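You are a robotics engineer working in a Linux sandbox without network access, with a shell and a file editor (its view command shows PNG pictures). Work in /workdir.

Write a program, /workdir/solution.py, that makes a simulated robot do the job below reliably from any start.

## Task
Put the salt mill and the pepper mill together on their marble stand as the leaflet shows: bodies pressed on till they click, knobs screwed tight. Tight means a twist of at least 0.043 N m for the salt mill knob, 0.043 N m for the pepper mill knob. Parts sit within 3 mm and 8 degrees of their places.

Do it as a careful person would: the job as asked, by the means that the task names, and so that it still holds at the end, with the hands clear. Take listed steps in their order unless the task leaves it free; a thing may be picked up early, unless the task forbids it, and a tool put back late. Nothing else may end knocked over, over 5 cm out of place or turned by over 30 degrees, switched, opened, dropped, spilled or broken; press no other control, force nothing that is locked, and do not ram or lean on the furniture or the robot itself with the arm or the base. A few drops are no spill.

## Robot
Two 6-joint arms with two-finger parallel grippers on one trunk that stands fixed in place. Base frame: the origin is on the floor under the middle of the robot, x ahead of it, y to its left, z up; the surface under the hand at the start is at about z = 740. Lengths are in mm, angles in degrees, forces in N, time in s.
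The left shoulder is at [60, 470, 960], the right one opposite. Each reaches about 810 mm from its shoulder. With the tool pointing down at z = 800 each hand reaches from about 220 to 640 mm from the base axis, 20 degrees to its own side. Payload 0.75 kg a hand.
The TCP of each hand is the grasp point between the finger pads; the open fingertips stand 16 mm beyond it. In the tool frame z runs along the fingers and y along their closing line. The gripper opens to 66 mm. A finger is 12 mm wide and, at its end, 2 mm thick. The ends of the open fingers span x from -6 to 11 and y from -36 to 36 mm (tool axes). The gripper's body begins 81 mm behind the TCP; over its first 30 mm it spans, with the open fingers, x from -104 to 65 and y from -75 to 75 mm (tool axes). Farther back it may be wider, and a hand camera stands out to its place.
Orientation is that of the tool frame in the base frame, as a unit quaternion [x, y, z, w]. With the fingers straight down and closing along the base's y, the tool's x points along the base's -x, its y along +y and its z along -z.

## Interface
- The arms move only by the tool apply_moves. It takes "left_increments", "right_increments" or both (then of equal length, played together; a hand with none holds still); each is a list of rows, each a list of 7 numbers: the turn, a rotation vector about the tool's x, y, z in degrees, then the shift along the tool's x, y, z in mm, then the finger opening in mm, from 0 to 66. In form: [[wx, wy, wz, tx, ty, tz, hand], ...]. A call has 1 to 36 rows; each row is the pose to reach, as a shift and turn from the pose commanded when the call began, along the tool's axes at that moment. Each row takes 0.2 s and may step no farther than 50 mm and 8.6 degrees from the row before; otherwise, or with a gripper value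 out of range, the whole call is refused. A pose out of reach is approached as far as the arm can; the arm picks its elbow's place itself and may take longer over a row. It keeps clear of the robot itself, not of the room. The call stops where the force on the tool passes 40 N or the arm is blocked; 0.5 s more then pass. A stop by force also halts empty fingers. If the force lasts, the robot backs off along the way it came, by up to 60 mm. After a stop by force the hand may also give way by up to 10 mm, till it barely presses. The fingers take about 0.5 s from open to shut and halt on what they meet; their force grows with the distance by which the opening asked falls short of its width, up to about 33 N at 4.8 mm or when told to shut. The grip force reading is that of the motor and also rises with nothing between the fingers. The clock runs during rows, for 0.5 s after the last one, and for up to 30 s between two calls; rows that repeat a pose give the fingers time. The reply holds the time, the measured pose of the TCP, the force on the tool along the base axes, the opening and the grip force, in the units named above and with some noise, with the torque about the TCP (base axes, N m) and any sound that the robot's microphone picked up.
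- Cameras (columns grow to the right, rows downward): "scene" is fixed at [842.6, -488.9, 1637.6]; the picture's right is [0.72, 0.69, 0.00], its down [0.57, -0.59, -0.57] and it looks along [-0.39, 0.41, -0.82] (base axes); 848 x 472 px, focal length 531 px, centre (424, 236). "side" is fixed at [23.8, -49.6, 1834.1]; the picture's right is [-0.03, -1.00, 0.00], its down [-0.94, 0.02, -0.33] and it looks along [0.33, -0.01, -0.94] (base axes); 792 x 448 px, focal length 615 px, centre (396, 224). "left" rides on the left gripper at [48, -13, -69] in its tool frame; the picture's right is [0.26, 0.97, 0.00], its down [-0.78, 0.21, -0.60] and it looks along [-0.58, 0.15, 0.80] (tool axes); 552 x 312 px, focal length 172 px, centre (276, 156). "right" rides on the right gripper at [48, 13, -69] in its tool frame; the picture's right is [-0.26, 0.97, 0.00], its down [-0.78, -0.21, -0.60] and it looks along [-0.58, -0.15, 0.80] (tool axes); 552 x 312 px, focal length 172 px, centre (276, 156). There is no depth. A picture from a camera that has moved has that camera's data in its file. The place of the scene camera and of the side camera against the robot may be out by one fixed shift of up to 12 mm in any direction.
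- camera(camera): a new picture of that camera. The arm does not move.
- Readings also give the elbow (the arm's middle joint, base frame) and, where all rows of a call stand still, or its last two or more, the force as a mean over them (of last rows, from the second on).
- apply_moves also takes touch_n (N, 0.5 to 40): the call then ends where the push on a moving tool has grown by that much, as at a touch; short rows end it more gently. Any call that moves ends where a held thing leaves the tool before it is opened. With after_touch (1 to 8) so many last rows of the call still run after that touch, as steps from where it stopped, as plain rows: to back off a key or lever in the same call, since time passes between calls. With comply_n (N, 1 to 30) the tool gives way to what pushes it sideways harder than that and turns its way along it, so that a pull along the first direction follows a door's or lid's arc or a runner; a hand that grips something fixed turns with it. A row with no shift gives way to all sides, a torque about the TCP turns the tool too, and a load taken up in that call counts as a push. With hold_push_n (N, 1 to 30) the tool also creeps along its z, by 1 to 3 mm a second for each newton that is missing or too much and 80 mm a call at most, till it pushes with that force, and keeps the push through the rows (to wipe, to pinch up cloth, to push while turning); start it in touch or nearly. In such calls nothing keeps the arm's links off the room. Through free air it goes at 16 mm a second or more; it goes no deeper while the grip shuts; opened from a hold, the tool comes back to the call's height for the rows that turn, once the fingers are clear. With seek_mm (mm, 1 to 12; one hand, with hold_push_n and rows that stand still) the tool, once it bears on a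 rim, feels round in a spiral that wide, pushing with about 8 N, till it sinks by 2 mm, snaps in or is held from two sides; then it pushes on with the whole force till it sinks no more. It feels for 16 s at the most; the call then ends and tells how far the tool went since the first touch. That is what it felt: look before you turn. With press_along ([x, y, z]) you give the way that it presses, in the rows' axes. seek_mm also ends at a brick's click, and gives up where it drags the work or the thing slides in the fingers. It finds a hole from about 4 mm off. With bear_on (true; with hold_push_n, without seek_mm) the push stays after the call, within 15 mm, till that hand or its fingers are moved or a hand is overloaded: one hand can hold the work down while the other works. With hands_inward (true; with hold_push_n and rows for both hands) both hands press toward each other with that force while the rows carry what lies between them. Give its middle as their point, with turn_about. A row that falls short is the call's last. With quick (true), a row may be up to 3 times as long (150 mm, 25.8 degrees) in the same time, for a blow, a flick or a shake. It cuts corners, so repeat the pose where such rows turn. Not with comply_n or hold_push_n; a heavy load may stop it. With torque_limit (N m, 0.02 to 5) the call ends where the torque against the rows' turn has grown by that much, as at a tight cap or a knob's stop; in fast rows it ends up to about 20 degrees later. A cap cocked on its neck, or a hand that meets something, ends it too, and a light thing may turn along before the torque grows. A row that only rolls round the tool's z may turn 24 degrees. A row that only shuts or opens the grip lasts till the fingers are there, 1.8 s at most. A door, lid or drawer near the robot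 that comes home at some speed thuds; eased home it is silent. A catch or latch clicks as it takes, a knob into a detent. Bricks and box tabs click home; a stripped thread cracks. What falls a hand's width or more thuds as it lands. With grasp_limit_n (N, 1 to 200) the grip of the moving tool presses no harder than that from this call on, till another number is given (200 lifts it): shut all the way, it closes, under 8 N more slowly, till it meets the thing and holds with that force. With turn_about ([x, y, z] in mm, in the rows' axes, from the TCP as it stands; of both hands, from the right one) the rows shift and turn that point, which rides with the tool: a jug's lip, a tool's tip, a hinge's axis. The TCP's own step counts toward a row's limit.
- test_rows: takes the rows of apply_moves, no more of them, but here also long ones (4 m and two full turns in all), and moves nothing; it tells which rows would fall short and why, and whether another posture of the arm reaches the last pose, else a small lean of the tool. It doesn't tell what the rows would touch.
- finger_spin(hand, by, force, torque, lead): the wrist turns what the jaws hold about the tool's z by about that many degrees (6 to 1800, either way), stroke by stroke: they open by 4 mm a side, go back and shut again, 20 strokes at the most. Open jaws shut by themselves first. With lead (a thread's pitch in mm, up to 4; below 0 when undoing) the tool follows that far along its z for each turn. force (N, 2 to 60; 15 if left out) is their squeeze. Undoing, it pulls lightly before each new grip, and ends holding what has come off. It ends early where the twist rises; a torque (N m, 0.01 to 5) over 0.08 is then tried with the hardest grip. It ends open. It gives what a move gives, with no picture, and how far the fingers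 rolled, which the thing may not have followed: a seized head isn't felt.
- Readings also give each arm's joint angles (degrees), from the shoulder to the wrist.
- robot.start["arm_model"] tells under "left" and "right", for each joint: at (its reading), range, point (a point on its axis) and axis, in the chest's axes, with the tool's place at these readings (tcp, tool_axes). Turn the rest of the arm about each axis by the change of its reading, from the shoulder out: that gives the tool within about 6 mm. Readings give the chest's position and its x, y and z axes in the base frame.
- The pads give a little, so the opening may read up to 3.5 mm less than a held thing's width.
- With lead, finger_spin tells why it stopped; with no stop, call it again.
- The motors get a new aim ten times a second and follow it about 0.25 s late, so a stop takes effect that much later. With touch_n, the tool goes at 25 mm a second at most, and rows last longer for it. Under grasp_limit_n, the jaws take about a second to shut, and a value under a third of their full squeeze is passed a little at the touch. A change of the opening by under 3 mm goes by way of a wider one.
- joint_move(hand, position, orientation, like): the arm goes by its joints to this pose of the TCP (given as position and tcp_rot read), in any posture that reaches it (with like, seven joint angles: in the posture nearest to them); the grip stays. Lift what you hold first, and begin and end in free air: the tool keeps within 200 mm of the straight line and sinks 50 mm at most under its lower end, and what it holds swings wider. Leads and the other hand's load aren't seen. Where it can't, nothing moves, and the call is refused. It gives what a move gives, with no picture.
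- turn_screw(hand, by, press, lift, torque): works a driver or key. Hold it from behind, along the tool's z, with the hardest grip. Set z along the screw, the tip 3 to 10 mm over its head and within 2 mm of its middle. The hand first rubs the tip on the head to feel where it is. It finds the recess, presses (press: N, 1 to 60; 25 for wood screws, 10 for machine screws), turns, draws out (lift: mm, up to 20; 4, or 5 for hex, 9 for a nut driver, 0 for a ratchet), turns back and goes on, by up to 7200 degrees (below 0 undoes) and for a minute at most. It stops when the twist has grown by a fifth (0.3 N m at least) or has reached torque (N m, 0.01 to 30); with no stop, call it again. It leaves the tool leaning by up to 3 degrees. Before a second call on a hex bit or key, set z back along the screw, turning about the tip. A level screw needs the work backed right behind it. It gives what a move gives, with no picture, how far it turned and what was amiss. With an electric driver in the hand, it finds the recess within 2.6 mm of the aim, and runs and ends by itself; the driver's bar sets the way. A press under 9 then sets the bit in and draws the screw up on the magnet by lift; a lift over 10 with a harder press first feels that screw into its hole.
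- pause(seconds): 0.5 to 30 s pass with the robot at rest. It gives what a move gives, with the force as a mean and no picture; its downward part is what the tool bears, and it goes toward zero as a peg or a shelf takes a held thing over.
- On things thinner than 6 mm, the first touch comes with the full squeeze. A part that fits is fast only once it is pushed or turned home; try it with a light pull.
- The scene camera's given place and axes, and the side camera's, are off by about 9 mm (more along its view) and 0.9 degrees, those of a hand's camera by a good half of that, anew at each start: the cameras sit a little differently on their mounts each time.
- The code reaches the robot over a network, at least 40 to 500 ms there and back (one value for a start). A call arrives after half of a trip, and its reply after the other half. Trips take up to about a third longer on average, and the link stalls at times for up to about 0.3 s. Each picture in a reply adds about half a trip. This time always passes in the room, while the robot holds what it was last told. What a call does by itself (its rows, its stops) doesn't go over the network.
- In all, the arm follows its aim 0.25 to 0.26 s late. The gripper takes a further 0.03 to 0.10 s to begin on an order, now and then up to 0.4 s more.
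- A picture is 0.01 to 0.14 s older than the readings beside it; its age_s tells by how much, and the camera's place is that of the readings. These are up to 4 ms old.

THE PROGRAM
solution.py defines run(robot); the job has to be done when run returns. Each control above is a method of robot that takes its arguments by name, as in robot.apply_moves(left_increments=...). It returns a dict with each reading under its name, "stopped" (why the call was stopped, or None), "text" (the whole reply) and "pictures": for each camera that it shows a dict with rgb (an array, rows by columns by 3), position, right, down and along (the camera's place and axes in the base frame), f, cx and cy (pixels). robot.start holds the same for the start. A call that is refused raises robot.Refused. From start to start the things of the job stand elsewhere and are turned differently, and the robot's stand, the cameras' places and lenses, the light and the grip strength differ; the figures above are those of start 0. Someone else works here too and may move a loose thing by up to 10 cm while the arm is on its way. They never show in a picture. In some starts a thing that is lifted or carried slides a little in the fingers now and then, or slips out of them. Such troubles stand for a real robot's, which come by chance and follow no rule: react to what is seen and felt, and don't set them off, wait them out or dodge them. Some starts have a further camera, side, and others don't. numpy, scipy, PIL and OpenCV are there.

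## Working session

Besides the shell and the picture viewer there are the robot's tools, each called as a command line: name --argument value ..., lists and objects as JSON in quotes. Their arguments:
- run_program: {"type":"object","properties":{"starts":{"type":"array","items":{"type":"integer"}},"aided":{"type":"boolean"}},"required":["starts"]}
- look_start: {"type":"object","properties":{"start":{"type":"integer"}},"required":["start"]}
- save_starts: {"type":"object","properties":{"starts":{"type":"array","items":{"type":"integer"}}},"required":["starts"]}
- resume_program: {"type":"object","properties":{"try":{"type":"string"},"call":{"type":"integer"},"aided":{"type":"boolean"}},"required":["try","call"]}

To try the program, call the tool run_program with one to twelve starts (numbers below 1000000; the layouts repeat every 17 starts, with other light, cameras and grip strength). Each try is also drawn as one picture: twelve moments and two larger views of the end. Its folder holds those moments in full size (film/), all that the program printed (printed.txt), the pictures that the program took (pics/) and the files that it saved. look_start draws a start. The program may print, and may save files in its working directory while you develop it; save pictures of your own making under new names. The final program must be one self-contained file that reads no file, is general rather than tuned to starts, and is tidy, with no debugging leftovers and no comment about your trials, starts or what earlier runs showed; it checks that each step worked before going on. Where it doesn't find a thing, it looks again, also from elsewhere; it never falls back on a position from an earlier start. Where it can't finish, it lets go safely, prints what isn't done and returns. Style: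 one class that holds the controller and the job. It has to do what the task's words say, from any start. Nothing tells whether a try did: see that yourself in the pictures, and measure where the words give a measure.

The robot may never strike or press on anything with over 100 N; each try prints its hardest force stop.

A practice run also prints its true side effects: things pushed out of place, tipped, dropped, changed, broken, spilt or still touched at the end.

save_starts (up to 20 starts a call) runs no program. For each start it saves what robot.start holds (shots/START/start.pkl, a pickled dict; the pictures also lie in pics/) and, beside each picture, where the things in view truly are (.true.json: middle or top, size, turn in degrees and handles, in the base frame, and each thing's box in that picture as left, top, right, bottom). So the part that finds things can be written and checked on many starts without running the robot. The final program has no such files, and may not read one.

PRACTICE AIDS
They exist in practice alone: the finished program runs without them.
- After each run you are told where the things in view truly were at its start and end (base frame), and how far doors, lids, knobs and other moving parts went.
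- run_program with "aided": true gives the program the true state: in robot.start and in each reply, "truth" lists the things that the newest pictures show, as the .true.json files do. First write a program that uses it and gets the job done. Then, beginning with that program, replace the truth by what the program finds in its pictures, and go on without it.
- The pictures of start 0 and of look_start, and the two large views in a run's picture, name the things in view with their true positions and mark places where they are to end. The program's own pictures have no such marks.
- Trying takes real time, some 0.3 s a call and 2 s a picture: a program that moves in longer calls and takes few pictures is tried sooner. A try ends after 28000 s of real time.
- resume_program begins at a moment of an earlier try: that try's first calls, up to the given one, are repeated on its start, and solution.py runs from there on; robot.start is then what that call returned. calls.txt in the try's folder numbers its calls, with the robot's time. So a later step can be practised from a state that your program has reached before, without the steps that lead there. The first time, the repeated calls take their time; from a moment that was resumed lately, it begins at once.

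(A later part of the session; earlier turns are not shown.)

View /workdir/v/a.png

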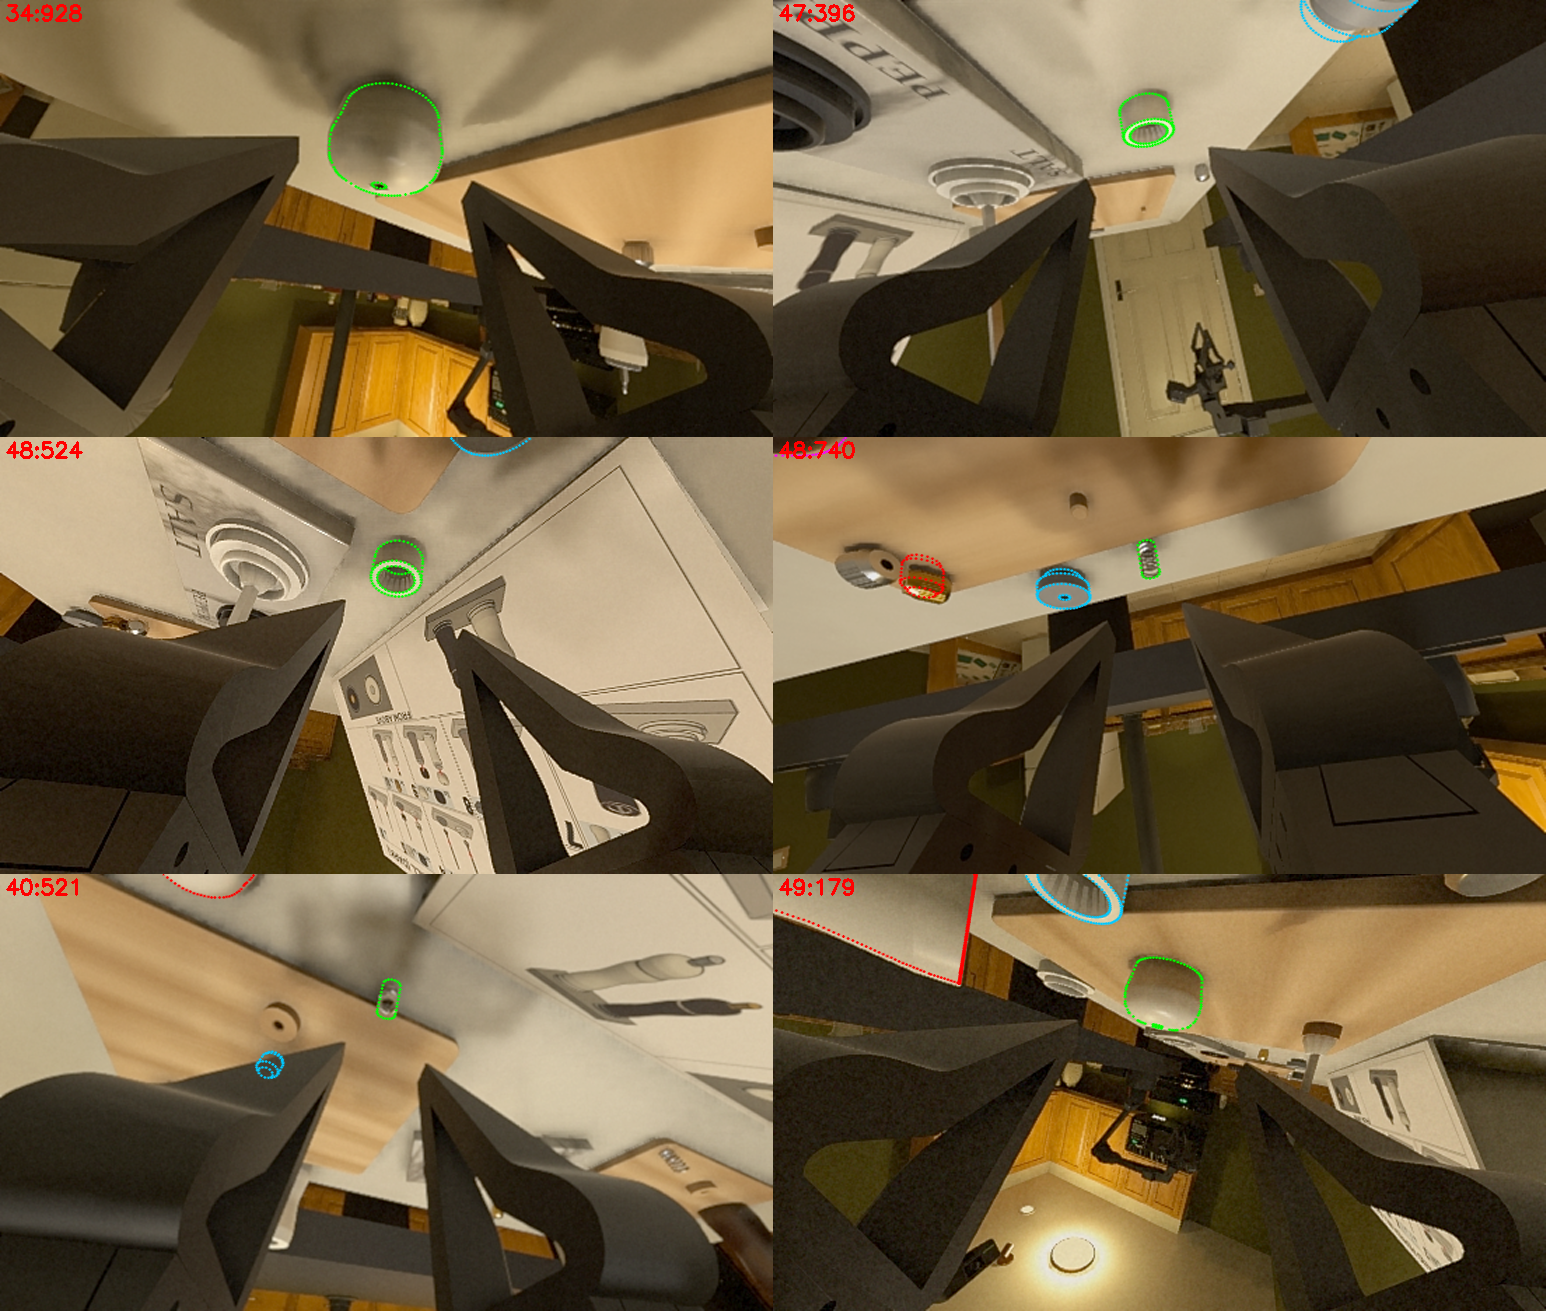

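```bash
cd /workdir/dev; cp -r src src_038; wc -l src/*; cat src/g_job.py
```

```text
   210 src/a_geom.py
   489 src/b_shape.py
   138 src/c_core.py
   133 src/d_move.py
   467 src/e_see.py
   253 src/f_plan.py
   564 src/g_job.py
  2254 total
    # ------------------------------------------------------------ taking stock

    def withdraw(self, arm):
        """Takes a hand out from among the things, by the way that was planned for it."""
        way, arm.way_out = arm.way_out, []
        if way:
            self.relax(arm)
            if not arm.held and arm.opening < arm.span:
                self.grip(arm, arm.span)
            self.glide(arm, *way, pace=12.0, free=False)

    def park(self, *arms):
        for arm in arms:
            self.withdraw(arm)
        for arm in arms:
            if np.abs(arm.joints - self.parked(arm)).max() > 6:
                self.travel(arm, self.parked(arm))

    def survey(self, jitter=0.0, near=None):
        """Pictures of the table, or of what lies near some places, by the free hands and from above everything."""
        self.park(*self.arms)
        self.floor, views = ABOVE_ALL, []
        try:
            for arm, mirror in zip(self.arms, (1, -1)):
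                outlooks = OUTLOOKS + jitter * self.random.uniform(-1, 1, OUTLOOKS.shape) * [25, 40, 20, 5]
                for x, y, heading, tilt in outlooks * [1, mirror, mirror, 1]:
                    joints, awkward = self.joints_for(arm, pose([x, y, ABOVE_ALL + 35], pointing(heading, tilt)), 1)
                    wanted = near is None or norm(near - [x + 40, y]).min() < 260
                    if wanted and np.isfinite(awkward) and not arm.held:
                        self.grip(arm, 66)
                        self.travel(arm, joints)
                        views.append(self.picture(arm))
                self.park(arm)
        finally:
            self.floor = TABLE
        return views

    def close_looks(self, part, slant):
        """Pictures of a part from two sides, each placed by the sure things in it, and with the part's match."""
        point, views = apply(self.frame(part), part.form.middle), []
        near, far = sorted(self.arms, key=lambda arm: norm(SHOULDERS[arm.side] - point))
        for arm in (near, far, near, far):
            joints = None if len(views) == 2 or arm.held else self.plan_view(
                arm, point, viewing_distance(part), slant, [view.camera[:3, 3] - point for view in views])
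            if joints is not None:
                self.park(self.other(arm))
                self.travel(arm, joints)
                views.append(self.picture(arm))
                self.get_bearings(views[-1], part)
        self.park(*self.arms)
        return views

    def get_bearings(self, view, part):
        """Fits the sure things near a camera to its picture, the nearest first, and then a part."""
        def distance(thing):
            return norm(apply(self.frame(thing), thing.form.middle) - view.camera[:3, 3])

        for thing in sorted(self.things, key=distance):
            if thing is not part and thing.kind not in ("leaflet", *FITTINGS) and distance(thing) < 330:
                if not self.doubtful(thing):
                    self.track(view, thing)
        view.match = self.track(view, part) or 0
        view.camera = self.frame(view.arm.camera)

    def doubtful(self, thing):
        faint = thing.merit < 0.33 and thing.kind != "shaft"
        return thing.kind in PARTS and not thing.fitted and (faint or lean(self.frame(thing)) > 3)

    def identify(self, views):
        """Finds the missing things in some pictures; parts that are not plain to see there get a closer look."""
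        looked_at = [np.zeros(3)]
        for rounds_left in (3, 2, 1, 0):
            doubtful = list(filter(self.doubtful, self.find_things(views)))
            fresh = [part for part in doubtful if norm(looked_at - self.frame(part)[:3, 3]).min() > 40]
            if not fresh or not rounds_left:
                return
            for part in fresh:
                looked_at.append(self.frame(part)[:3, 3])
                looks = self.close_looks(part, 40)
                if looks and max(view.match for view in looks) < PRESENT:
                    self.misses.append((part.kind, self.frame(part)[:3, 3]))
                views += looks
            for part in doubtful:
                self.lose(part)

    def search(self):
        """Looks for what is missing: around where it was, then over the whole table from new places."""
        places = [self.frame(thing)[:2, 3] for thing in self.lost if not thing.parent]
        for near in [np.array(places)] * bool(places) + [None, None]:
            views = self.survey(near is None, near) if self.missing() else []
            if views:
                self.identify(views)
        self.given_up = self.missing()

    def take_stock(self):
        views = self.survey()
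        if not self.all_of("board"):
            self.calibrate(views)
        self.identify(views)

    def locate(self, kind, mill):
        """A part that is needed now, with the stand and all other things in their known places."""
        needed = [(kind, mill), ("stand", None)]
        if any(name in needed or name not in self.given_up for name in self.missing()):
            self.search()
        for name in needed:
            if not self.thing(*name):
                raise RuntimeError(f"the {name[0]} is not to be found")
        return self.thing(kind, mill)

    # ------------------------------------------------------------ picking

    def around(self, place, reach):
        """The loose parts near a place, the nearest first."""
        def distance(thing):
            return norm((self.frame(thing)[:3, 3] - place)[:2])

        loose = [thing for thing in self.things if thing.kind in PARTS and not thing.parent]
        return sorted((thing for thing in loose if distance(thing) < reach), key=distance)

    def confirm(self, arm, part):
        """Looks at a part and at its neighbours; fails if one of them has gone."""
        view, place = self.picture(arm), self.frame(part)[:3, 3]
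        for thing in [part] + [other for other in self.around(place, 160) if other is not part]:
            match = self.track(view, thing)
            least = ((0.14, 0.1) if thing is part else (GONE, 0))[thing.form.coiled]
            if match is not None and match < least:
                self.miss(thing, "is not where it was")

    def reach(self, arm, part, hold, opening, *others):
        """Brings open fingers round a part, in a pose given in the part's axes, looking on the way."""
        arm.span, arm.way_out = opening, [self.frame(arm.tool)]
        for way in (30, 5):
            self.glide(arm, backed(self.frame(part) @ hold, way), pace=12.0)
            view = self.picture(arm)
            matches = [self.track(view, thing) for thing in (part, *others)]
            if matches[0] is not None and matches[0] < GONE and not part.fitted:
                self.miss(part, "is not where it was")
        self.settle(arm, self.frame(part) @ hold)

    def settle(self, arm, goal):
        """Brings the fingertips to a near pose."""
        for _ in range(4):
            tool = self.frame(arm.tool)
            if norm((goal - tool)[:3, 3]) > 0.7 or norm(turn_of(goal[:3, :3] @ tool[:3, :3].T)) > 1.5:
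                self.nudge(arm, tool, goal, (0.4, 0.5, 1, 1))

    def pinch(self, arm, part, force, endwise=False):
        """Shuts the fingers; fails unless they meet something as wide as the part."""
        self.grip(arm, 0, force)
        if abs(arm.width - (part.form.height if endwise else PARTS[part.kind].width)) > 4:
            if part.fitted:
                raise RuntimeError(f"the fingers have missed the {part.kind}")
            self.miss(part, "is not between the fingers")

    def loosen(self, part, slack):
        """A held part may have slid or swivelled between the pads by about this much."""
        self.doubt(part, slack * np.array([1, 0.2, 1, 0.5, 1.5, 0.5]), invert(part.local) @ PINCH)

    def pick(self, part, plan):
        """Takes a part up."""
        arm, height = plan.arm, part.form.height / 2 if plan.endwise else PARTS[part.kind].hold
        self.grip(arm, plan.opening)
        self.travel(arm, plan.joints)
        self.unsettle(part, 1.5, 3 if part.kind == "shaft" else 10)
        self.confirm(arm, part)
        frame = self.frame(part)
        lift, bend = self.lift_for(frame), np.sign(arm.joints[4:5])
        if self.rate_picks(arm, frame[None] @ plan.hold, bend, plan.opening, lift)[1][0] > plan.pick_cost + 10:
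            raise RuntimeError(f"the {part.kind} has to be taken another way")
        self.reach(arm, part, plan.hold, plan.opening)
        self.pinch(arm, part, 8 if part.form.coiled else 25, plan.endwise)
        self.attach(part, arm.tool)
        arm.held, part.fitted, part.handled = part, False, True
        axis, pinched = part.local[:3, 2], apply(part.local, UP * height)
        axes = turn(np.cross(axis, unit(axis * ([0, 1, 0] if plan.endwise else [1, 0, 1]))) / RAD) @ part.local[:3, :3]
        part.local = pose(pinched * [1, 0, 1] - height * axes[:, 2], axes)
        arm.way_out = [shifted(self.frame(arm.tool), UP * way) for way in (8, lift)]
        self.withdraw(arm)
        self.loosen(part, 2.0)
        self.track(self.picture(arm), part)

    # ------------------------------------------------------------ putting

    def plan_put(self, arm, goal, rise):
        """The postures by which a hand can lower what it holds onto a goal, and then leave it."""
        puts = self.plan_puts(arm, arm.held, invert(arm.held.local)[None], goal, rise)
        if not np.isfinite(puts.cost.min()):
            raise RuntimeError(f"the {arm.held.kind} cannot be put down as it is held")
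        return puts.joints[puts.cost.argmin()]

    def let_go(self, arm, parent=None):
        """Opens the fingers and leaves the part that they held."""
        part, arm.held = arm.held, None
        self.attach(part, parent)
        arm.span, arm.way_out = opening_for(part.kind), retreat_from(self.frame(arm.tool))
        self.withdraw(arm)

    def set_down(self, arm, goal):
        """Puts what a hand holds in a resting pose on a free spot."""
        part = arm.held
        self.travel(arm, self.plan_put(arm, goal, HOVER)[0])
        self.loosen(part, 1.5)
        self.track(self.picture(arm), part)
        frame = self.frame(part)
        goal = pose(goal[:3, 3], turn(np.cross(frame[:3, 2], goal[:3, 2]) / RAD) @ frame[:3, :3])
        arm.way_out = [self.frame(arm.tool)]
        self.glide(arm, shifted(goal, 6 * UP) @ invert(part.local), pace=10.0)
        for height in (2, -2.5):
            self.nudge(arm, self.frame(part), shifted(goal, height * UP), (1, 0.5, 1, 3), free=False)
        self.let_go(arm)
        self.reset(part, None, pose([*self.frame(part)[:2, 3], goal[2, 3]], goal[:3, :3]), [1, 1, 1, 0.5, 0.5, 0])
        self.unsettle(part, 1.5, 10)
        self.confirm(arm, part)

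    def relay(self, part):
        """Moves a part to a free spot from which it can be taken to its mill, or else moves a neighbour away."""
        place = self.frame(part)[:3, 3]
        for thing in [part] + [other for other in self.around(place, 100) if other is not part]:
            plan = self.plan_relay(thing)
            if np.isfinite(plan.cost):
                self.pick(thing, plan)
                self.set_down(plan.arm, plan.stop)
                self.park(*self.arms)
                return
        self.lose(part)
        raise RuntimeError(f"the {part.kind} cannot be brought to its place")

    def on_axis(self, mill, guide, height):
        """The point of a mill's axis at a height above the stand, going by the stand or by one of the parts."""
        if guide == "stand":
            return apply(self.frame(self.thing(guide)), SEATS[mill] + UP * height)
        if not self.thing(guide, mill):
            raise RuntimeError(f"the {guide} is not in its place")
        return apply(self.frame(self.thing(guide, mill)), UP * (height - PARTS[guide].rest))

    def destination(self, part):
        """Where the fingers let a part go, and how far above that its way down begins."""
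        spec = PARTS[part.kind]
        return pose(self.on_axis(part.mill, "stand", spec.release)), spec.gates[0][0] + HOVER - spec.release

    def offset(self, part, guide):
        """How far a part's bottom is beside its mill's axis, and how high above the stand."""
        bottom = self.frame(part)[:3, 3]
        height = bottom[2] - self.on_axis(part.mill, guide, 0)[2]
        return (bottom - self.on_axis(part.mill, guide, height))[:2], height

    def watch(self, arms, part, slack=0.3):
        """Looks at a part and at what stands of its mill, the best seen first; gives each thing's best match."""
        holders = [arm.tool for arm in self.arms if arm.held is part]
        if holders:
            self.loosen(part, slack)
        self.jostle(part.mill, 0.25)
        things = [thing for thing in self.things if thing is not part
                  and (thing.kind in ("stand", "board") or thing.mill == part.mill and thing.fitted)]
        matches = {}
        for arm in arms:
            view = self.picture(arm)
            for thing in sorted(things, key=lambda thing: -self.showing(view, thing)) + [part]:
                match = self.track(view, thing, least=0.4 if thing.kind == "board" else 0.22)
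                if thing is part and holders and match is not None and match < 0.3:
                    match = max(match, self.recapture(view, part, [part] + holders))
                if match is not None:
                    matches[thing.kind] = max(match, matches.get(thing.kind, 0))
        return matches

    def steer(self, arm, part, guide, height, aside=(0, 0), free=True):
        """Takes a held part, upright, to a near height on its mill's axis."""
        frame = self.frame(part)
        goal = pose(self.on_axis(part.mill, guide, height) + [*aside, 0], upright(frame) @ frame[:3, :3])
        self.nudge(arm, frame, goal, (0.3, 0.8, 0.7, 3), free)

    def descend(self, arm, part, guide, bottom, step, aside=(0, 0), free=False):
        """Lowers a held part along its mill's axis, unless it is held up; gives the height that it has got to."""
        now = self.offset(part, guide)[1]
        for height in np.linspace(now, bottom, int(abs(now - bottom) / step) + 2)[1:]:
            self.steer(arm, part, guide, height, aside, free)
            now = self.offset(part, guide)[1]
            if now > height + 4 + 0.3 * step:
                break
        return now

    def align(self, arms, part, guide, height, slack, aside):
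        """Corrects a held part's place above a gate until the pictures show it upright and within the slack."""
        for _ in range(4):
            self.steer(arms[0], part, guide, height, aside)
            self.watch(arms, part)
            beside, now = self.offset(part, guide)
            if norm(beside - aside) < slack and abs(now - height) < 3 and lean(self.frame(part)) < 0.5 + slack:
                return

    def thread(self, arms, part, gate, guide, slack):
        """Gets a held part through a gate: lines it up, pushes lightly and, if it sits on the rim, tries beside."""
        arm, release = arms[0], PARTS[part.kind].release
        for aside in slack * np.r_[np.zeros((2, 2)), headings_at(0.9, 5), np.zeros((1, 2)), headings_at(1.8, 7)]:
            self.align(arms, part, guide, gate + 4, slack, aside)
            if self.descend(arm, part, guide, max(gate - 8, release - 3), 4.5, aside) < gate - 5:
                return
            self.watch(arms, part, 0.8)
            clicked = part.kind == "body" and self.last_sound[part.mill] == "snap"
            if clicked or self.offset(part, guide)[1] < max(gate - 3, release + 3):
                return
            self.steer(arm, part, guide, gate + 5, aside, free=False)
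        raise RuntimeError(f"the {part.kind} does not go on")

    def lower(self, arms, part, guide, bottom):
        """Lowers a part that is on the shaft; where it catches, it is lined up anew."""
        for _ in range(4):
            height = self.descend(arms[0], part, guide, bottom - 1, 12)
            if height < bottom + 4.5:
                return
            self.thread(arms, part, height, guide, 1.2)
        raise RuntimeError(f"the {part.kind} does not go down")

    def twist_home(self, arms, top):
        """Turns a held top to and fro, pushing lightly, until its square hole drops over the shaft."""
        arm, rest = arms[0], PARTS["top"].rest
        self.lower(arms, top, "shaft", rest + 18)
        self.descend(arm, top, "shaft", rest + 6, 4)
        tool, angles = self.frame(arm.tool), np.arange(-90, 91, 7.5)
        pivot = pose(self.frame(top)[:3, 3])
        tools = pivot @ pose(axes=about(2, angles)) @ invert(pivot) @ tool
        paths, bends = np.stack([tools, shifted(tools, -14 * UP)], 1), np.full(len(angles), np.sign(arm.joints[4]))
        cost = self.rate(arm, paths, bends, opening_for("top"), ignore=[top])[1]
        blocked = np.r_[-97.5, angles[(cost > cost[12] + 8) & (angles != 0)], 97.5]
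        near, far = sorted([blocked[blocked < 0].max() + 7.5, blocked[blocked > 0].min() - 7.5], key=abs)
        near *= abs(far) < 90
        for start, end in ((0, near), (near, far)):
            for angle in np.linspace(start, end, round(abs(end - start) / 7.5) + 1)[1:]:
                height = self.offset(top, "shaft")[1]
                if height < rest + 10:
                    return
                turned = about(2, angle) @ tool[:3, :3] @ top.local[:3, :3]
                goal = pose(self.on_axis(top.mill, "shaft", height - 4), turned)
                self.command(arm, self.aims_for(arm, [self.joints_for(arm, goal @ invert(top.local))[0]]))

    def press(self, arm, mill):
        """Pushes a mill's body down by what a hand holds, until it clicks or well beyond the push that this takes."""
        tool, self.last_sound[mill] = self.frame(arm.tool), None
        for depth in (4, 7, 10, 14):
            if self.last_sound[mill] != "snap":
                self.glide(arm, shifted(tool, -depth * UP), free=False)

    def post_watcher(self, arm, part, height, path):
        """Sends the other hand to look at a mill from the side; gives the arms whose cameras see it."""
        watcher, point = self.other(arm), self.on_axis(part.mill, "stand", height)
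        slant = 75 if height == ROD_TIP else 60
        own_sight = (self.frame(arm.camera) - self.frame(arm.tool) @ PINCH)[:3, 3]
        shunned = [own_sight] + [self.frame(arm.tool)[:3, 1]] * bool(part.form.size < 20)
        joints = self.plan_view(watcher, point, viewing_distance(part), slant, shunned, path)
        if joints is None:
            return [arm]
        self.grip(watcher, 66)
        self.travel(watcher, joints)
        return [arm, watcher]

    def insert(self, arm, part):
        """Puts a held part on its mill."""
        spec, stand = PARTS[part.kind], self.thing("stand")
        if part.kind == "body":
            self.last_sound[part.mill] = "pop"
        path = self.plan_put(arm, *self.destination(part))
        self.travel(arm, path[0])
        arms = self.post_watcher(arm, part, spec.watch, path)
        matches = self.watch(arms, part, 1.5)
        if max(matches.get(kind, 0) for kind in ("stand", "foot", "shaft") if kind != part.kind) < PRESENT:
            self.lose(stand)
            raise RuntimeError("the stand is not where it was")
        gate, guide, slack = spec.gates[0]
        self.steer(arm, part, guide, gate + 18)
        self.watch(arms, part, 0.8)
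        arm.way_out = [self.frame(arm.tool)]
        self.descend(arm, part, guide, gate + 9, 15, free=True)
        self.thread(arms, part, gate, guide, slack)
        for gate, guide, slack in spec.gates[1:]:
            self.lower(arms, part, "shaft", gate + 8)
            self.thread(arms, part, gate, guide, slack)
        if part.kind == "top":
            self.twist_home(arms, part)
        if self.offset(part, guide)[1] > spec.release + 2.2:
            self.lower(arms, part, guide, spec.release)
        if self.last_sound.get(part.mill) == "pop" and part.kind in ("body", "top"):
            self.press(arm, part.mill)
        self.let_go(arm, stand)
        self.inspect(arms, part)

    def inspect(self, arms, part):
        """Checks by the pictures that a part has come to rest in its place."""
        spec, stand = PARTS[part.kind], self.thing("stand")
        seat = SEATS[part.mill] + UP * spec.rest
        place = (part.local[:3, 3] + seat) / 2 if spec.release < spec.rest + 5 else seat
        spun = upright(part.local) @ part.local[:3, :3]
        self.reset(part, stand, pose([*place[:2], seat[2]], spun), [1, 1, 1.2, 2, 2, 0])
        self.jostle(part.mill, 0.8)
        if max(self.watch(arms, part).get(part.kind, 0) for _ in range(2)) < PRESENT:
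            self.lose(part)
            raise RuntimeError(f"the {part.kind} is not to be seen in its place")
        self.accept(part)

    def accept(self, part):
        """Takes in that a part is on its mill; fails if it was seen to sit wrongly and can be taken off again."""
        spec, stand = PARTS[part.kind], self.thing("stand")
        seat = SEATS[part.mill] + UP * spec.rest
        off = part.local[:3, 3] - seat
        if norm(off[:2]) > 4 + 0.02 * spec.rest or abs(off[2]) > 3 or lean(part.local) > 4 + 4 * (spec.rest > 5):
            if np.isfinite(self.pick_cost(part, self.frame(part))):
                self.attach(part, None)
                raise RuntimeError(f"the {part.kind} does not sit right")
        part.fitted = True
        if part.kind in ("top", "knob"):
            shaft = self.thing("shaft", part.mill)
            self.take_in(part, shaft, part.form.height * (part.kind == "top"), UP * 150, [0.4, 0.4, 99])
        elif part.kind == "foot":
            self.take_in(part, stand, 0, seat, [1.2, 1.2, 0.5])
        else:
            foot = self.thing("foot", part.mill)
            self.take_in(part, foot, 0, UP * spec.rest, [0.6, 0.6, 0.5])
        if part.kind not in ("shaft", "knob"):
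            self.take_in(part, stand, 100, seat + UP * 100, [1.6, 1.6, 99])

    def fell_into_place(self, kind, mill):
        """Whether a part that was lost on or above its mill turns out to be where it belongs."""
        part = next((part for part in self.lost if (part.kind, part.mill) == (kind, mill) and not part.parent), None)
        if not part or not self.thing("stand") or norm(self.offset(part, "stand")[0]) > 8:
            return False
        self.new_thing(kind, np.eye(4), np.zeros(6), mill)
        self.reset(part, self.thing("stand"), pose(SEATS[mill] + UP * PARTS[kind].rest), [1, 1, 1.2, 2, 2, 0])
        if max((view.match for view in self.close_looks(part, 60)), default=0) < PRESENT:
            self.lose(part)
        elif kind != "body" or self.last_sound.get(mill) == "snap":
            self.accept(part)
        return part.fitted

    def fit(self, kind, mill):
        """One of the leaflet's steps, for one mill."""
        if self.fell_into_place(kind, mill):
            return
        for relays_left in (3, 2, 1, 0):
            part = self.locate(kind, mill)
            goal, rise = self.destination(part)
            plan = self.plan_transfer(part, self.frame(part), goal, rise)
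            if kind in ("ring", "spring") and lean(self.frame(part)) > 45:
                self.turn_round(part)
                turned = self.plan_transfer(part, self.frame(part), goal, rise)
                if turned.cost < plan.cost:
                    plan = turned
                else:
                    self.turn_round(part)
            if plan.cost < AWKWARD or np.isfinite(plan.cost) and not relays_left:
                break
            self.relay(part)
        else:
            raise RuntimeError(f"the {kind} cannot be gripped")
        self.pick(part, plan)
        self.insert(plan.arm, part)

    def hemmed_in(self):
        """The parts that no hand could get at when their turn comes, with the mills built so far."""
        parts = [self.thing(kind, mill) for kind in PARTS for mill in SEATS]
        parts = [(part, part.local) for part in parts if part and not part.parent]
        found = []
        for part, frame in parts:
            near = min(norm((frame[:3, 3] - self.on_axis(mill, "stand", 0))[:2]) for mill in SEATS) < 190
            if near and part.kind not in ("foot", "shaft") and self.pick_cost(part, frame) > 9:
                found.append(part)
            part.local = pose(self.on_axis(part.mill, "stand", PARTS[part.kind].rest))
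        for part, frame in parts:
            part.local = frame
        return found

    def make_room(self, kind, mill):
        self.relay(self.locate(kind, mill))

    # ------------------------------------------------------------ screwing

    def stroke(self, plan, top, knob, gripping):
        """One turn of the hand and back again; gives the twist that was read between the two hands."""
        arm, spec = plan.moving.arm, SCREWING[plan.moving.kind]
        tools = self.frame(top) @ plan.stroke
        self.settle(arm, tools[0])
        if gripping:
            self.pinch(arm, self.thing(plan.moving.kind, top.mill), spec.force)
            knob.turns += STROKE_STEP * (len(tools) - 1) / 360
        arm.way_out = [backed(self.frame(arm.tool), 70)]
        self.glide(arm, *shifted(tools[1:], -UP * (plan.moving.kind == "knob")), free=False)
        twist_read = spec.sense * (plan.still.arm.moment[2] - arm.moment[2])
        self.grip(arm, spec.opening)
        self.glide(arm, *tools[-2::-1])
        self.doubt(knob, [0.1, 0.1, 0.5, 0.2, 0.2, 0])
        self.watch(self.arms, knob)
        return twist_read

    def tighten(self, mill):
        """Screws a knob down in strokes against the mill's top, until it has run out of thread and resists."""
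        self.locate("stand", None)
        top, knob = self.thing("top", mill), self.thing("knob", mill)
        plan = self.plan_screwing(top)
        for hand in (plan.still, plan.moving):
            self.grip(hand.arm, SCREWING[hand.kind].opening)
            self.travel(hand.arm, hand.joints)
            self.watch([hand.arm], knob)
            self.reach(hand.arm, top, hand.hold, SCREWING[hand.kind].opening, knob)
            if hand is plan.still:
                self.pinch(hand.arm, self.thing(hand.kind, mill), SCREWING[hand.kind].force)
                self.relax(hand.arm)
        idle = np.mean([self.stroke(plan, top, knob, False) for _ in range(3)])
        twists, most = [], max(knob.turns + 3, THREAD_TURNS + 4)
        while len(twists) < 3 or knob.turns < (THREAD_TURNS if np.mean(twists[-3:]) > idle + 0.06 else most):
            twists.append(self.stroke(plan, top, knob, True))
        self.withdraw(plan.moving.arm)
        self.press(plan.still.arm, mill)
        self.park(*self.arms)
        if self.last_sound[mill] == "pop":
            raise RuntimeError(f"the {mill} body has come off its catch")
        self.doubt(knob, [0.1, 0.1, 2, 0.2, 0.2, 0])
        self.close_looks(knob, 75)
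        if apply(invert(self.frame(top)), self.frame(knob)[:3, 3])[2] > top.form.height + 3.8:
            raise RuntimeError(f"the {mill} knob has not gone down")

    # ------------------------------------------------------------ the job

    def tidy_up(self):
        """Gets the hands empty and out of the way; a part goes to the first place where it can be set down."""
        self.park(*self.arms)
        for arm in self.arms:
            for goal in self.resting_places(arm.held) if arm.held else ():
                with contextlib.suppress(RuntimeError):
                    self.set_down(arm, goal)
                self.park(arm)
                if not arm.held:
                    break

    def persist(self, name, step, *arguments, attempts=8):
        """Does a step, beginning it anew whenever it fails; tells whether it was done."""
        for _ in range(attempts):
            try:
                self.tidy_up()
                step(*arguments)
                return True
            except (RuntimeError, self.robot.Refused) as trouble:
                print(f"{name}: {trouble}.")
        return False

    def run(self):
        steps = [(f"{mill} {kind}", self.fit, kind, mill) for kind in PARTS for mill in SEATS]
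        for mill, place in zip(SEATS, (len(steps) - 1, len(steps) + 1)):
            steps.insert(place, (f"{mill} knob's tightening", self.tighten, mill))
        undone, stuck = [], set()
        if not self.persist("Looking round", self.take_stock, attempts=3):
            stuck = set(SEATS)
        elif self.thing("stand"):
            for part in self.hemmed_in():
                self.persist("Making room", self.make_room, part.kind, part.mill, attempts=3)
        for step in steps:
            self.mill_in_work = step[-1]
            if step[-1] in stuck or not self.persist(*step):
                stuck.add(step[-1])
                undone.append(step[0])
        self.persist("Clearing the hands", self.tidy_up, attempts=3)
        print("Not done: " + ", ".join(undone) + "." if undone else "Both mills are together, their knobs tight.")


def run(robot):
    MillJob(robot).run()
```

```bash
cd /workdir/dev; cat ed.py; cat build.py; cat trace.py
```

```text
def sub(f,a,b):
    p='/workdir/dev/src/'+[x for x in __import__('os').listdir('/workdir/dev/src') if x.startswith(f)][0]
    s=open(p).read(); assert s.count(a)==1,(f,s.count(a),a); open(p,'w').write(s.replace(a,b))
def put(f,name,text):
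    """replace method `name` by text"""
    import re
    p='/workdir/dev/src/'+[x for x in __import__('os').listdir('/workdir/dev/src') if x.startswith(f)][0]
    s=open(p).read(); a=s.index('    def '+name+'('); m=re.search(r'\n(    def |    # ---|    @|\ndef )',s[a+5:]); b=a+5+m.start()+1 if m else len(s)
    open(p,'w').write(s[:a]+(text.strip('\n')+'\n\n' if text.strip() else '')+s[b:])
import glob,sys
src=''.join(open(f).read()+('' if i<1 else '\n') for i,f in enumerate(sorted(glob.glob('/workdir/dev/src/*.py'))))
import re
src=re.sub(r'\n{3,}(?=    )','\n\n',src); src=re.sub(r'\n{4,}','\n\n\n',src).rstrip('\n')+'\n'
if 'clean' not in sys.argv:
    src="import os\nos.environ['OMP_NUM_THREADS']=os.environ['OPENBLAS_NUM_THREADS']='1'\n"+src+open('/workdir/dev/trace.py').read()+''.join(open('/workdir/dev/'+f).read() for f in sys.argv[1:] if f.endswith('.py'))
compile(src,'solution.py','exec'); open('/workdir/solution.py','w').write(src); print(len(src.splitlines()),'lines')


# ======== development hooks ========
import pickle, time, traceback, os, sys
cv2.setNumThreads(1)
np.set_printoptions(precision=2, suppress=True, linewidth=200)
class Tap:
    def __init__(s, robot):
        s.r=robot; s.start=robot.start; s.Refused=robot.Refused; s.truth=robot.start.get('truth'); s.n=0; s.t=0; s.pics=0
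        s.log=[('start',{},s.strip(robot.start))]
    def strip(s,r):
        d={k:v for k,v in r.items() if k not in('pictures','text')}
        d['pictures']={c:{k:v for k,v in p.items() if k!='rgb'} for c,p in r['pictures'].items()}
        return d
    def __getattr__(s,name):
        def f(**kw):
            if time.time()-T0>CAP: raise TimeoutError('real time cap')
            try: r=getattr(s.r,name)(**kw)
            except s.Refused as e: say('REFUSED',name,str(e)[:150]); raise
            s.n+=1; s.t=r.get('time_s',s.t); s.log.append((name,kw,s.strip(r)))
            if 'truth' in r: s.truth=r['truth']
            if s.n%400==0: pickle.dump(s.log,open('log.pkl','wb'))
            if r.get('heard'): say('HEARD',r['heard'])
            if r.get('stopped'): say('STOPPED',r['stopped'])
            return r
        return f
LOG=open('trace.txt','w',buffering=1); DEPTH=[0]; TAP=[None]; TRACKS=[]; PEND=[]; T0=time.time()
def flush():
    if PEND: LOG.write('%4d %s. %s\n'%(TAP[0].n,' '*DEPTH[0],' '.join(PEND))); PEND.clear()
def say(*a):
    flush(); LOG.write('%4d %s%s\n'%(TAP[0].n,' '*DEPTH[0],' '.join(('%.2f'%x if isinstance(x,float) else str(x)) for x in a)))
def nm(x):
    if isinstance(x,Record): return getattr(x,'side',None) or ((getattr(x,'mill',None) or '')[:1].upper()+x.kind if hasattr(x,'kind') else '')
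    if isinstance(x,(str,int,float)): return x if not isinstance(x,float) else round(x,1)
    return ''
def hook(name,after=None,quiet=False):
    f=getattr(MillJob,name)
    def g(s,*a,**k):
        if not quiet: say(name,*[nm(x) for x in a if nm(x)!=''],'[t%.0f r%.0f c%.0f]'%(TAP[0].t,time.time()-T0,time.process_time()) if DEPTH[0]<2 else '')
        DEPTH[0]+=1
        try:
            r=f(s,*a,**k)
            if after: after(s,r,*a)
            return r
        except RuntimeError as e:
            if not getattr(e,'said',0): say('!!',str(e)); e.said=1
            raise
        finally: flush(); DEPTH[0]-=1
    setattr(MillJob,name,g)
def true_of(s,t):
    m=apply(s.frame(t),t.form.middle); c=[x for x in TAP[0].truth or [] if t.kind in x['name']]
    if not c: return ''
    n=min(c,key=lambda x:norm(np.array(x['centre'])-m))
    return 'T%s/%d'%(str(np.array(n['centre']).astype(int)).replace('  ',' '),n['tilt']) if norm(np.array(n['centre'])-m)<60 else ''
def a_track(s,r,view,node,*a):
    if r is not None and node.kind not in('board','tool') and DEPTH[0]<9 and not getattr(s,'hush',0): PEND.append('%s%s%.2f'%(view.arm.side[0]+':',nm(node)[:4],r))
    if hasattr(node,'form'): TRACKS.append((getattr(view,'n',-1),view.arm.side,node.kind,s.relation(node,view.arm.camera)[0],r))
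def _track(f):
    def g(s,view,node,*a,**k):
        r=f(s,view,node,*a,**k); a_track(s,r,view,node); return r
    return g
MillJob.track=_track(MillJob.track)
def _pic(f):
    def g(s,arm):
        v=f(s,arm); v.n=TAP[0].n; return v
    return g
MillJob.picture=_pic(MillJob.picture)
def _hush(f):
    def g(s,*a):
        s.hush=1
        try: r=f(s,*a)
        finally: s.hush=0
        if r: say('found',*['%s%.2f%s'%(nm(t)[:4],t.merit,'/%.0f'%lean(s.frame(t)) if lean(s.frame(t))>3 else '') for t in r],'missing',s.missing())
        return r
    return g
MillJob.find_things=_hush(MillJob.find_things); MillJob.calibrate=_hush(MillJob.calibrate)
def a_watch(s,r,arms,part,*a):
    g=getattr(s,'guide','stand')
    try: b,h=s.offset(part,g)
    except RuntimeError: return
    PEND.append('=> %s h%.1f l%.1f %s %s'%(b,h,lean(s.frame(part)),true_of(s,part),true_of(s,s.thing(g,part.mill)) if g!='stand' else ''))
def _steer(f):
    def g(s,arm,part,guide,height,*a,**k):
        s.guide=guide; r=f(s,arm,part,guide,height,*a,**k); b,h=s.offset(part,guide)
        PEND.append('>%.1f:%.1f(%.1f,F%.0f)'%(height,h,norm(b),arm.force[2])); return r
    return g
MillJob.steer=_steer(MillJob.steer)
def a_plan(s,r,*a):
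    if np.isfinite(r.cost): PEND.append('plan %s t%.0f o%.0f c%.1f'%(r.arm.side[0],np.degrees(np.arccos(-r.hold[2,2]))*(1 if r.hold[2,0]<=0 else -1),r.opening,r.cost))
    else: PEND.append('noplan')
for n in 'fell_into_place lower take_stock search identify close_looks fit make_room relay pick set_down insert thread twist_home press inspect tighten lose'.split(): hook(n)
hook('watch',a_watch,True); hook('plan_transfer',a_plan,True)
hook('pinch',lambda s,r,arm,*a:PEND.append('w%.1f'%arm.width),True)
hook('plan_view',lambda s,r,*a:PEND.append('view' if r is not None else 'NOVIEW'),True)
hook('plan_screwing',lambda s,r,*a:PEND.append('hold %s %s stroke %d c%.0f'%(r.still.kind,r.still.arm.side,7.5*(len(r.stroke)-1),r.cost)),True)
hook('stroke',lambda s,r,plan,top,knob,g:PEND.append('TW %.2f turns %.1f gap %.1f'%(r,knob.turns,apply(invert(s.frame(top)),s.frame(knob)[:3,3])[2]-top.form.height)),True)
hook('get_bearings',lambda s,r,view,part:PEND.append('=> %s %s l%.0f %s'%(nm(part),apply(s.frame(part),part.form.middle).round(1),lean(s.frame(part)),true_of(s,part))),True)
import fcntl,random
def gate(name):
    f=getattr(MillJob,name)
    def g(s,*a):
        h=None
        while h is None and TAP[0] is not None:
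            for i in range(GATES):
                c=open('/tmp/gate%d'%i,'w')
                try: fcntl.flock(c,fcntl.LOCK_EX|fcntl.LOCK_NB); h=c; break
                except OSError: c.close()
            else: time.sleep(3)
        try: return f(s,*a)
        finally:
            import gc,ctypes; gc.collect(); ctypes.CDLL('libc.so.6').malloc_trim(0)
            if h: h.close()
    setattr(MillJob,name,g)
CAP=9600; GATES=5; gate('take_stock'); gate('search')
hook('recapture',lambda s,r,*a:PEND.append('RECAP%.2f'%r),True)
def run(robot):
    TAP[0]=robot=Tap(robot); job=MillJob(robot)
    try: job.run()
    except Exception: say(traceback.format_exc()); print(traceback.format_exc()[-600:])
    finally:
        import resource; say('END t%.0f r%.0f c%.0f m%d'%(robot.t,time.time()-T0,time.process_time(),resource.getrusage(0).ru_maxrss//1024))
        pickle.dump(robot.log,open('log.pkl','wb')); pickle.dump(TRACKS,open('tracks.pkl','wb'))
```

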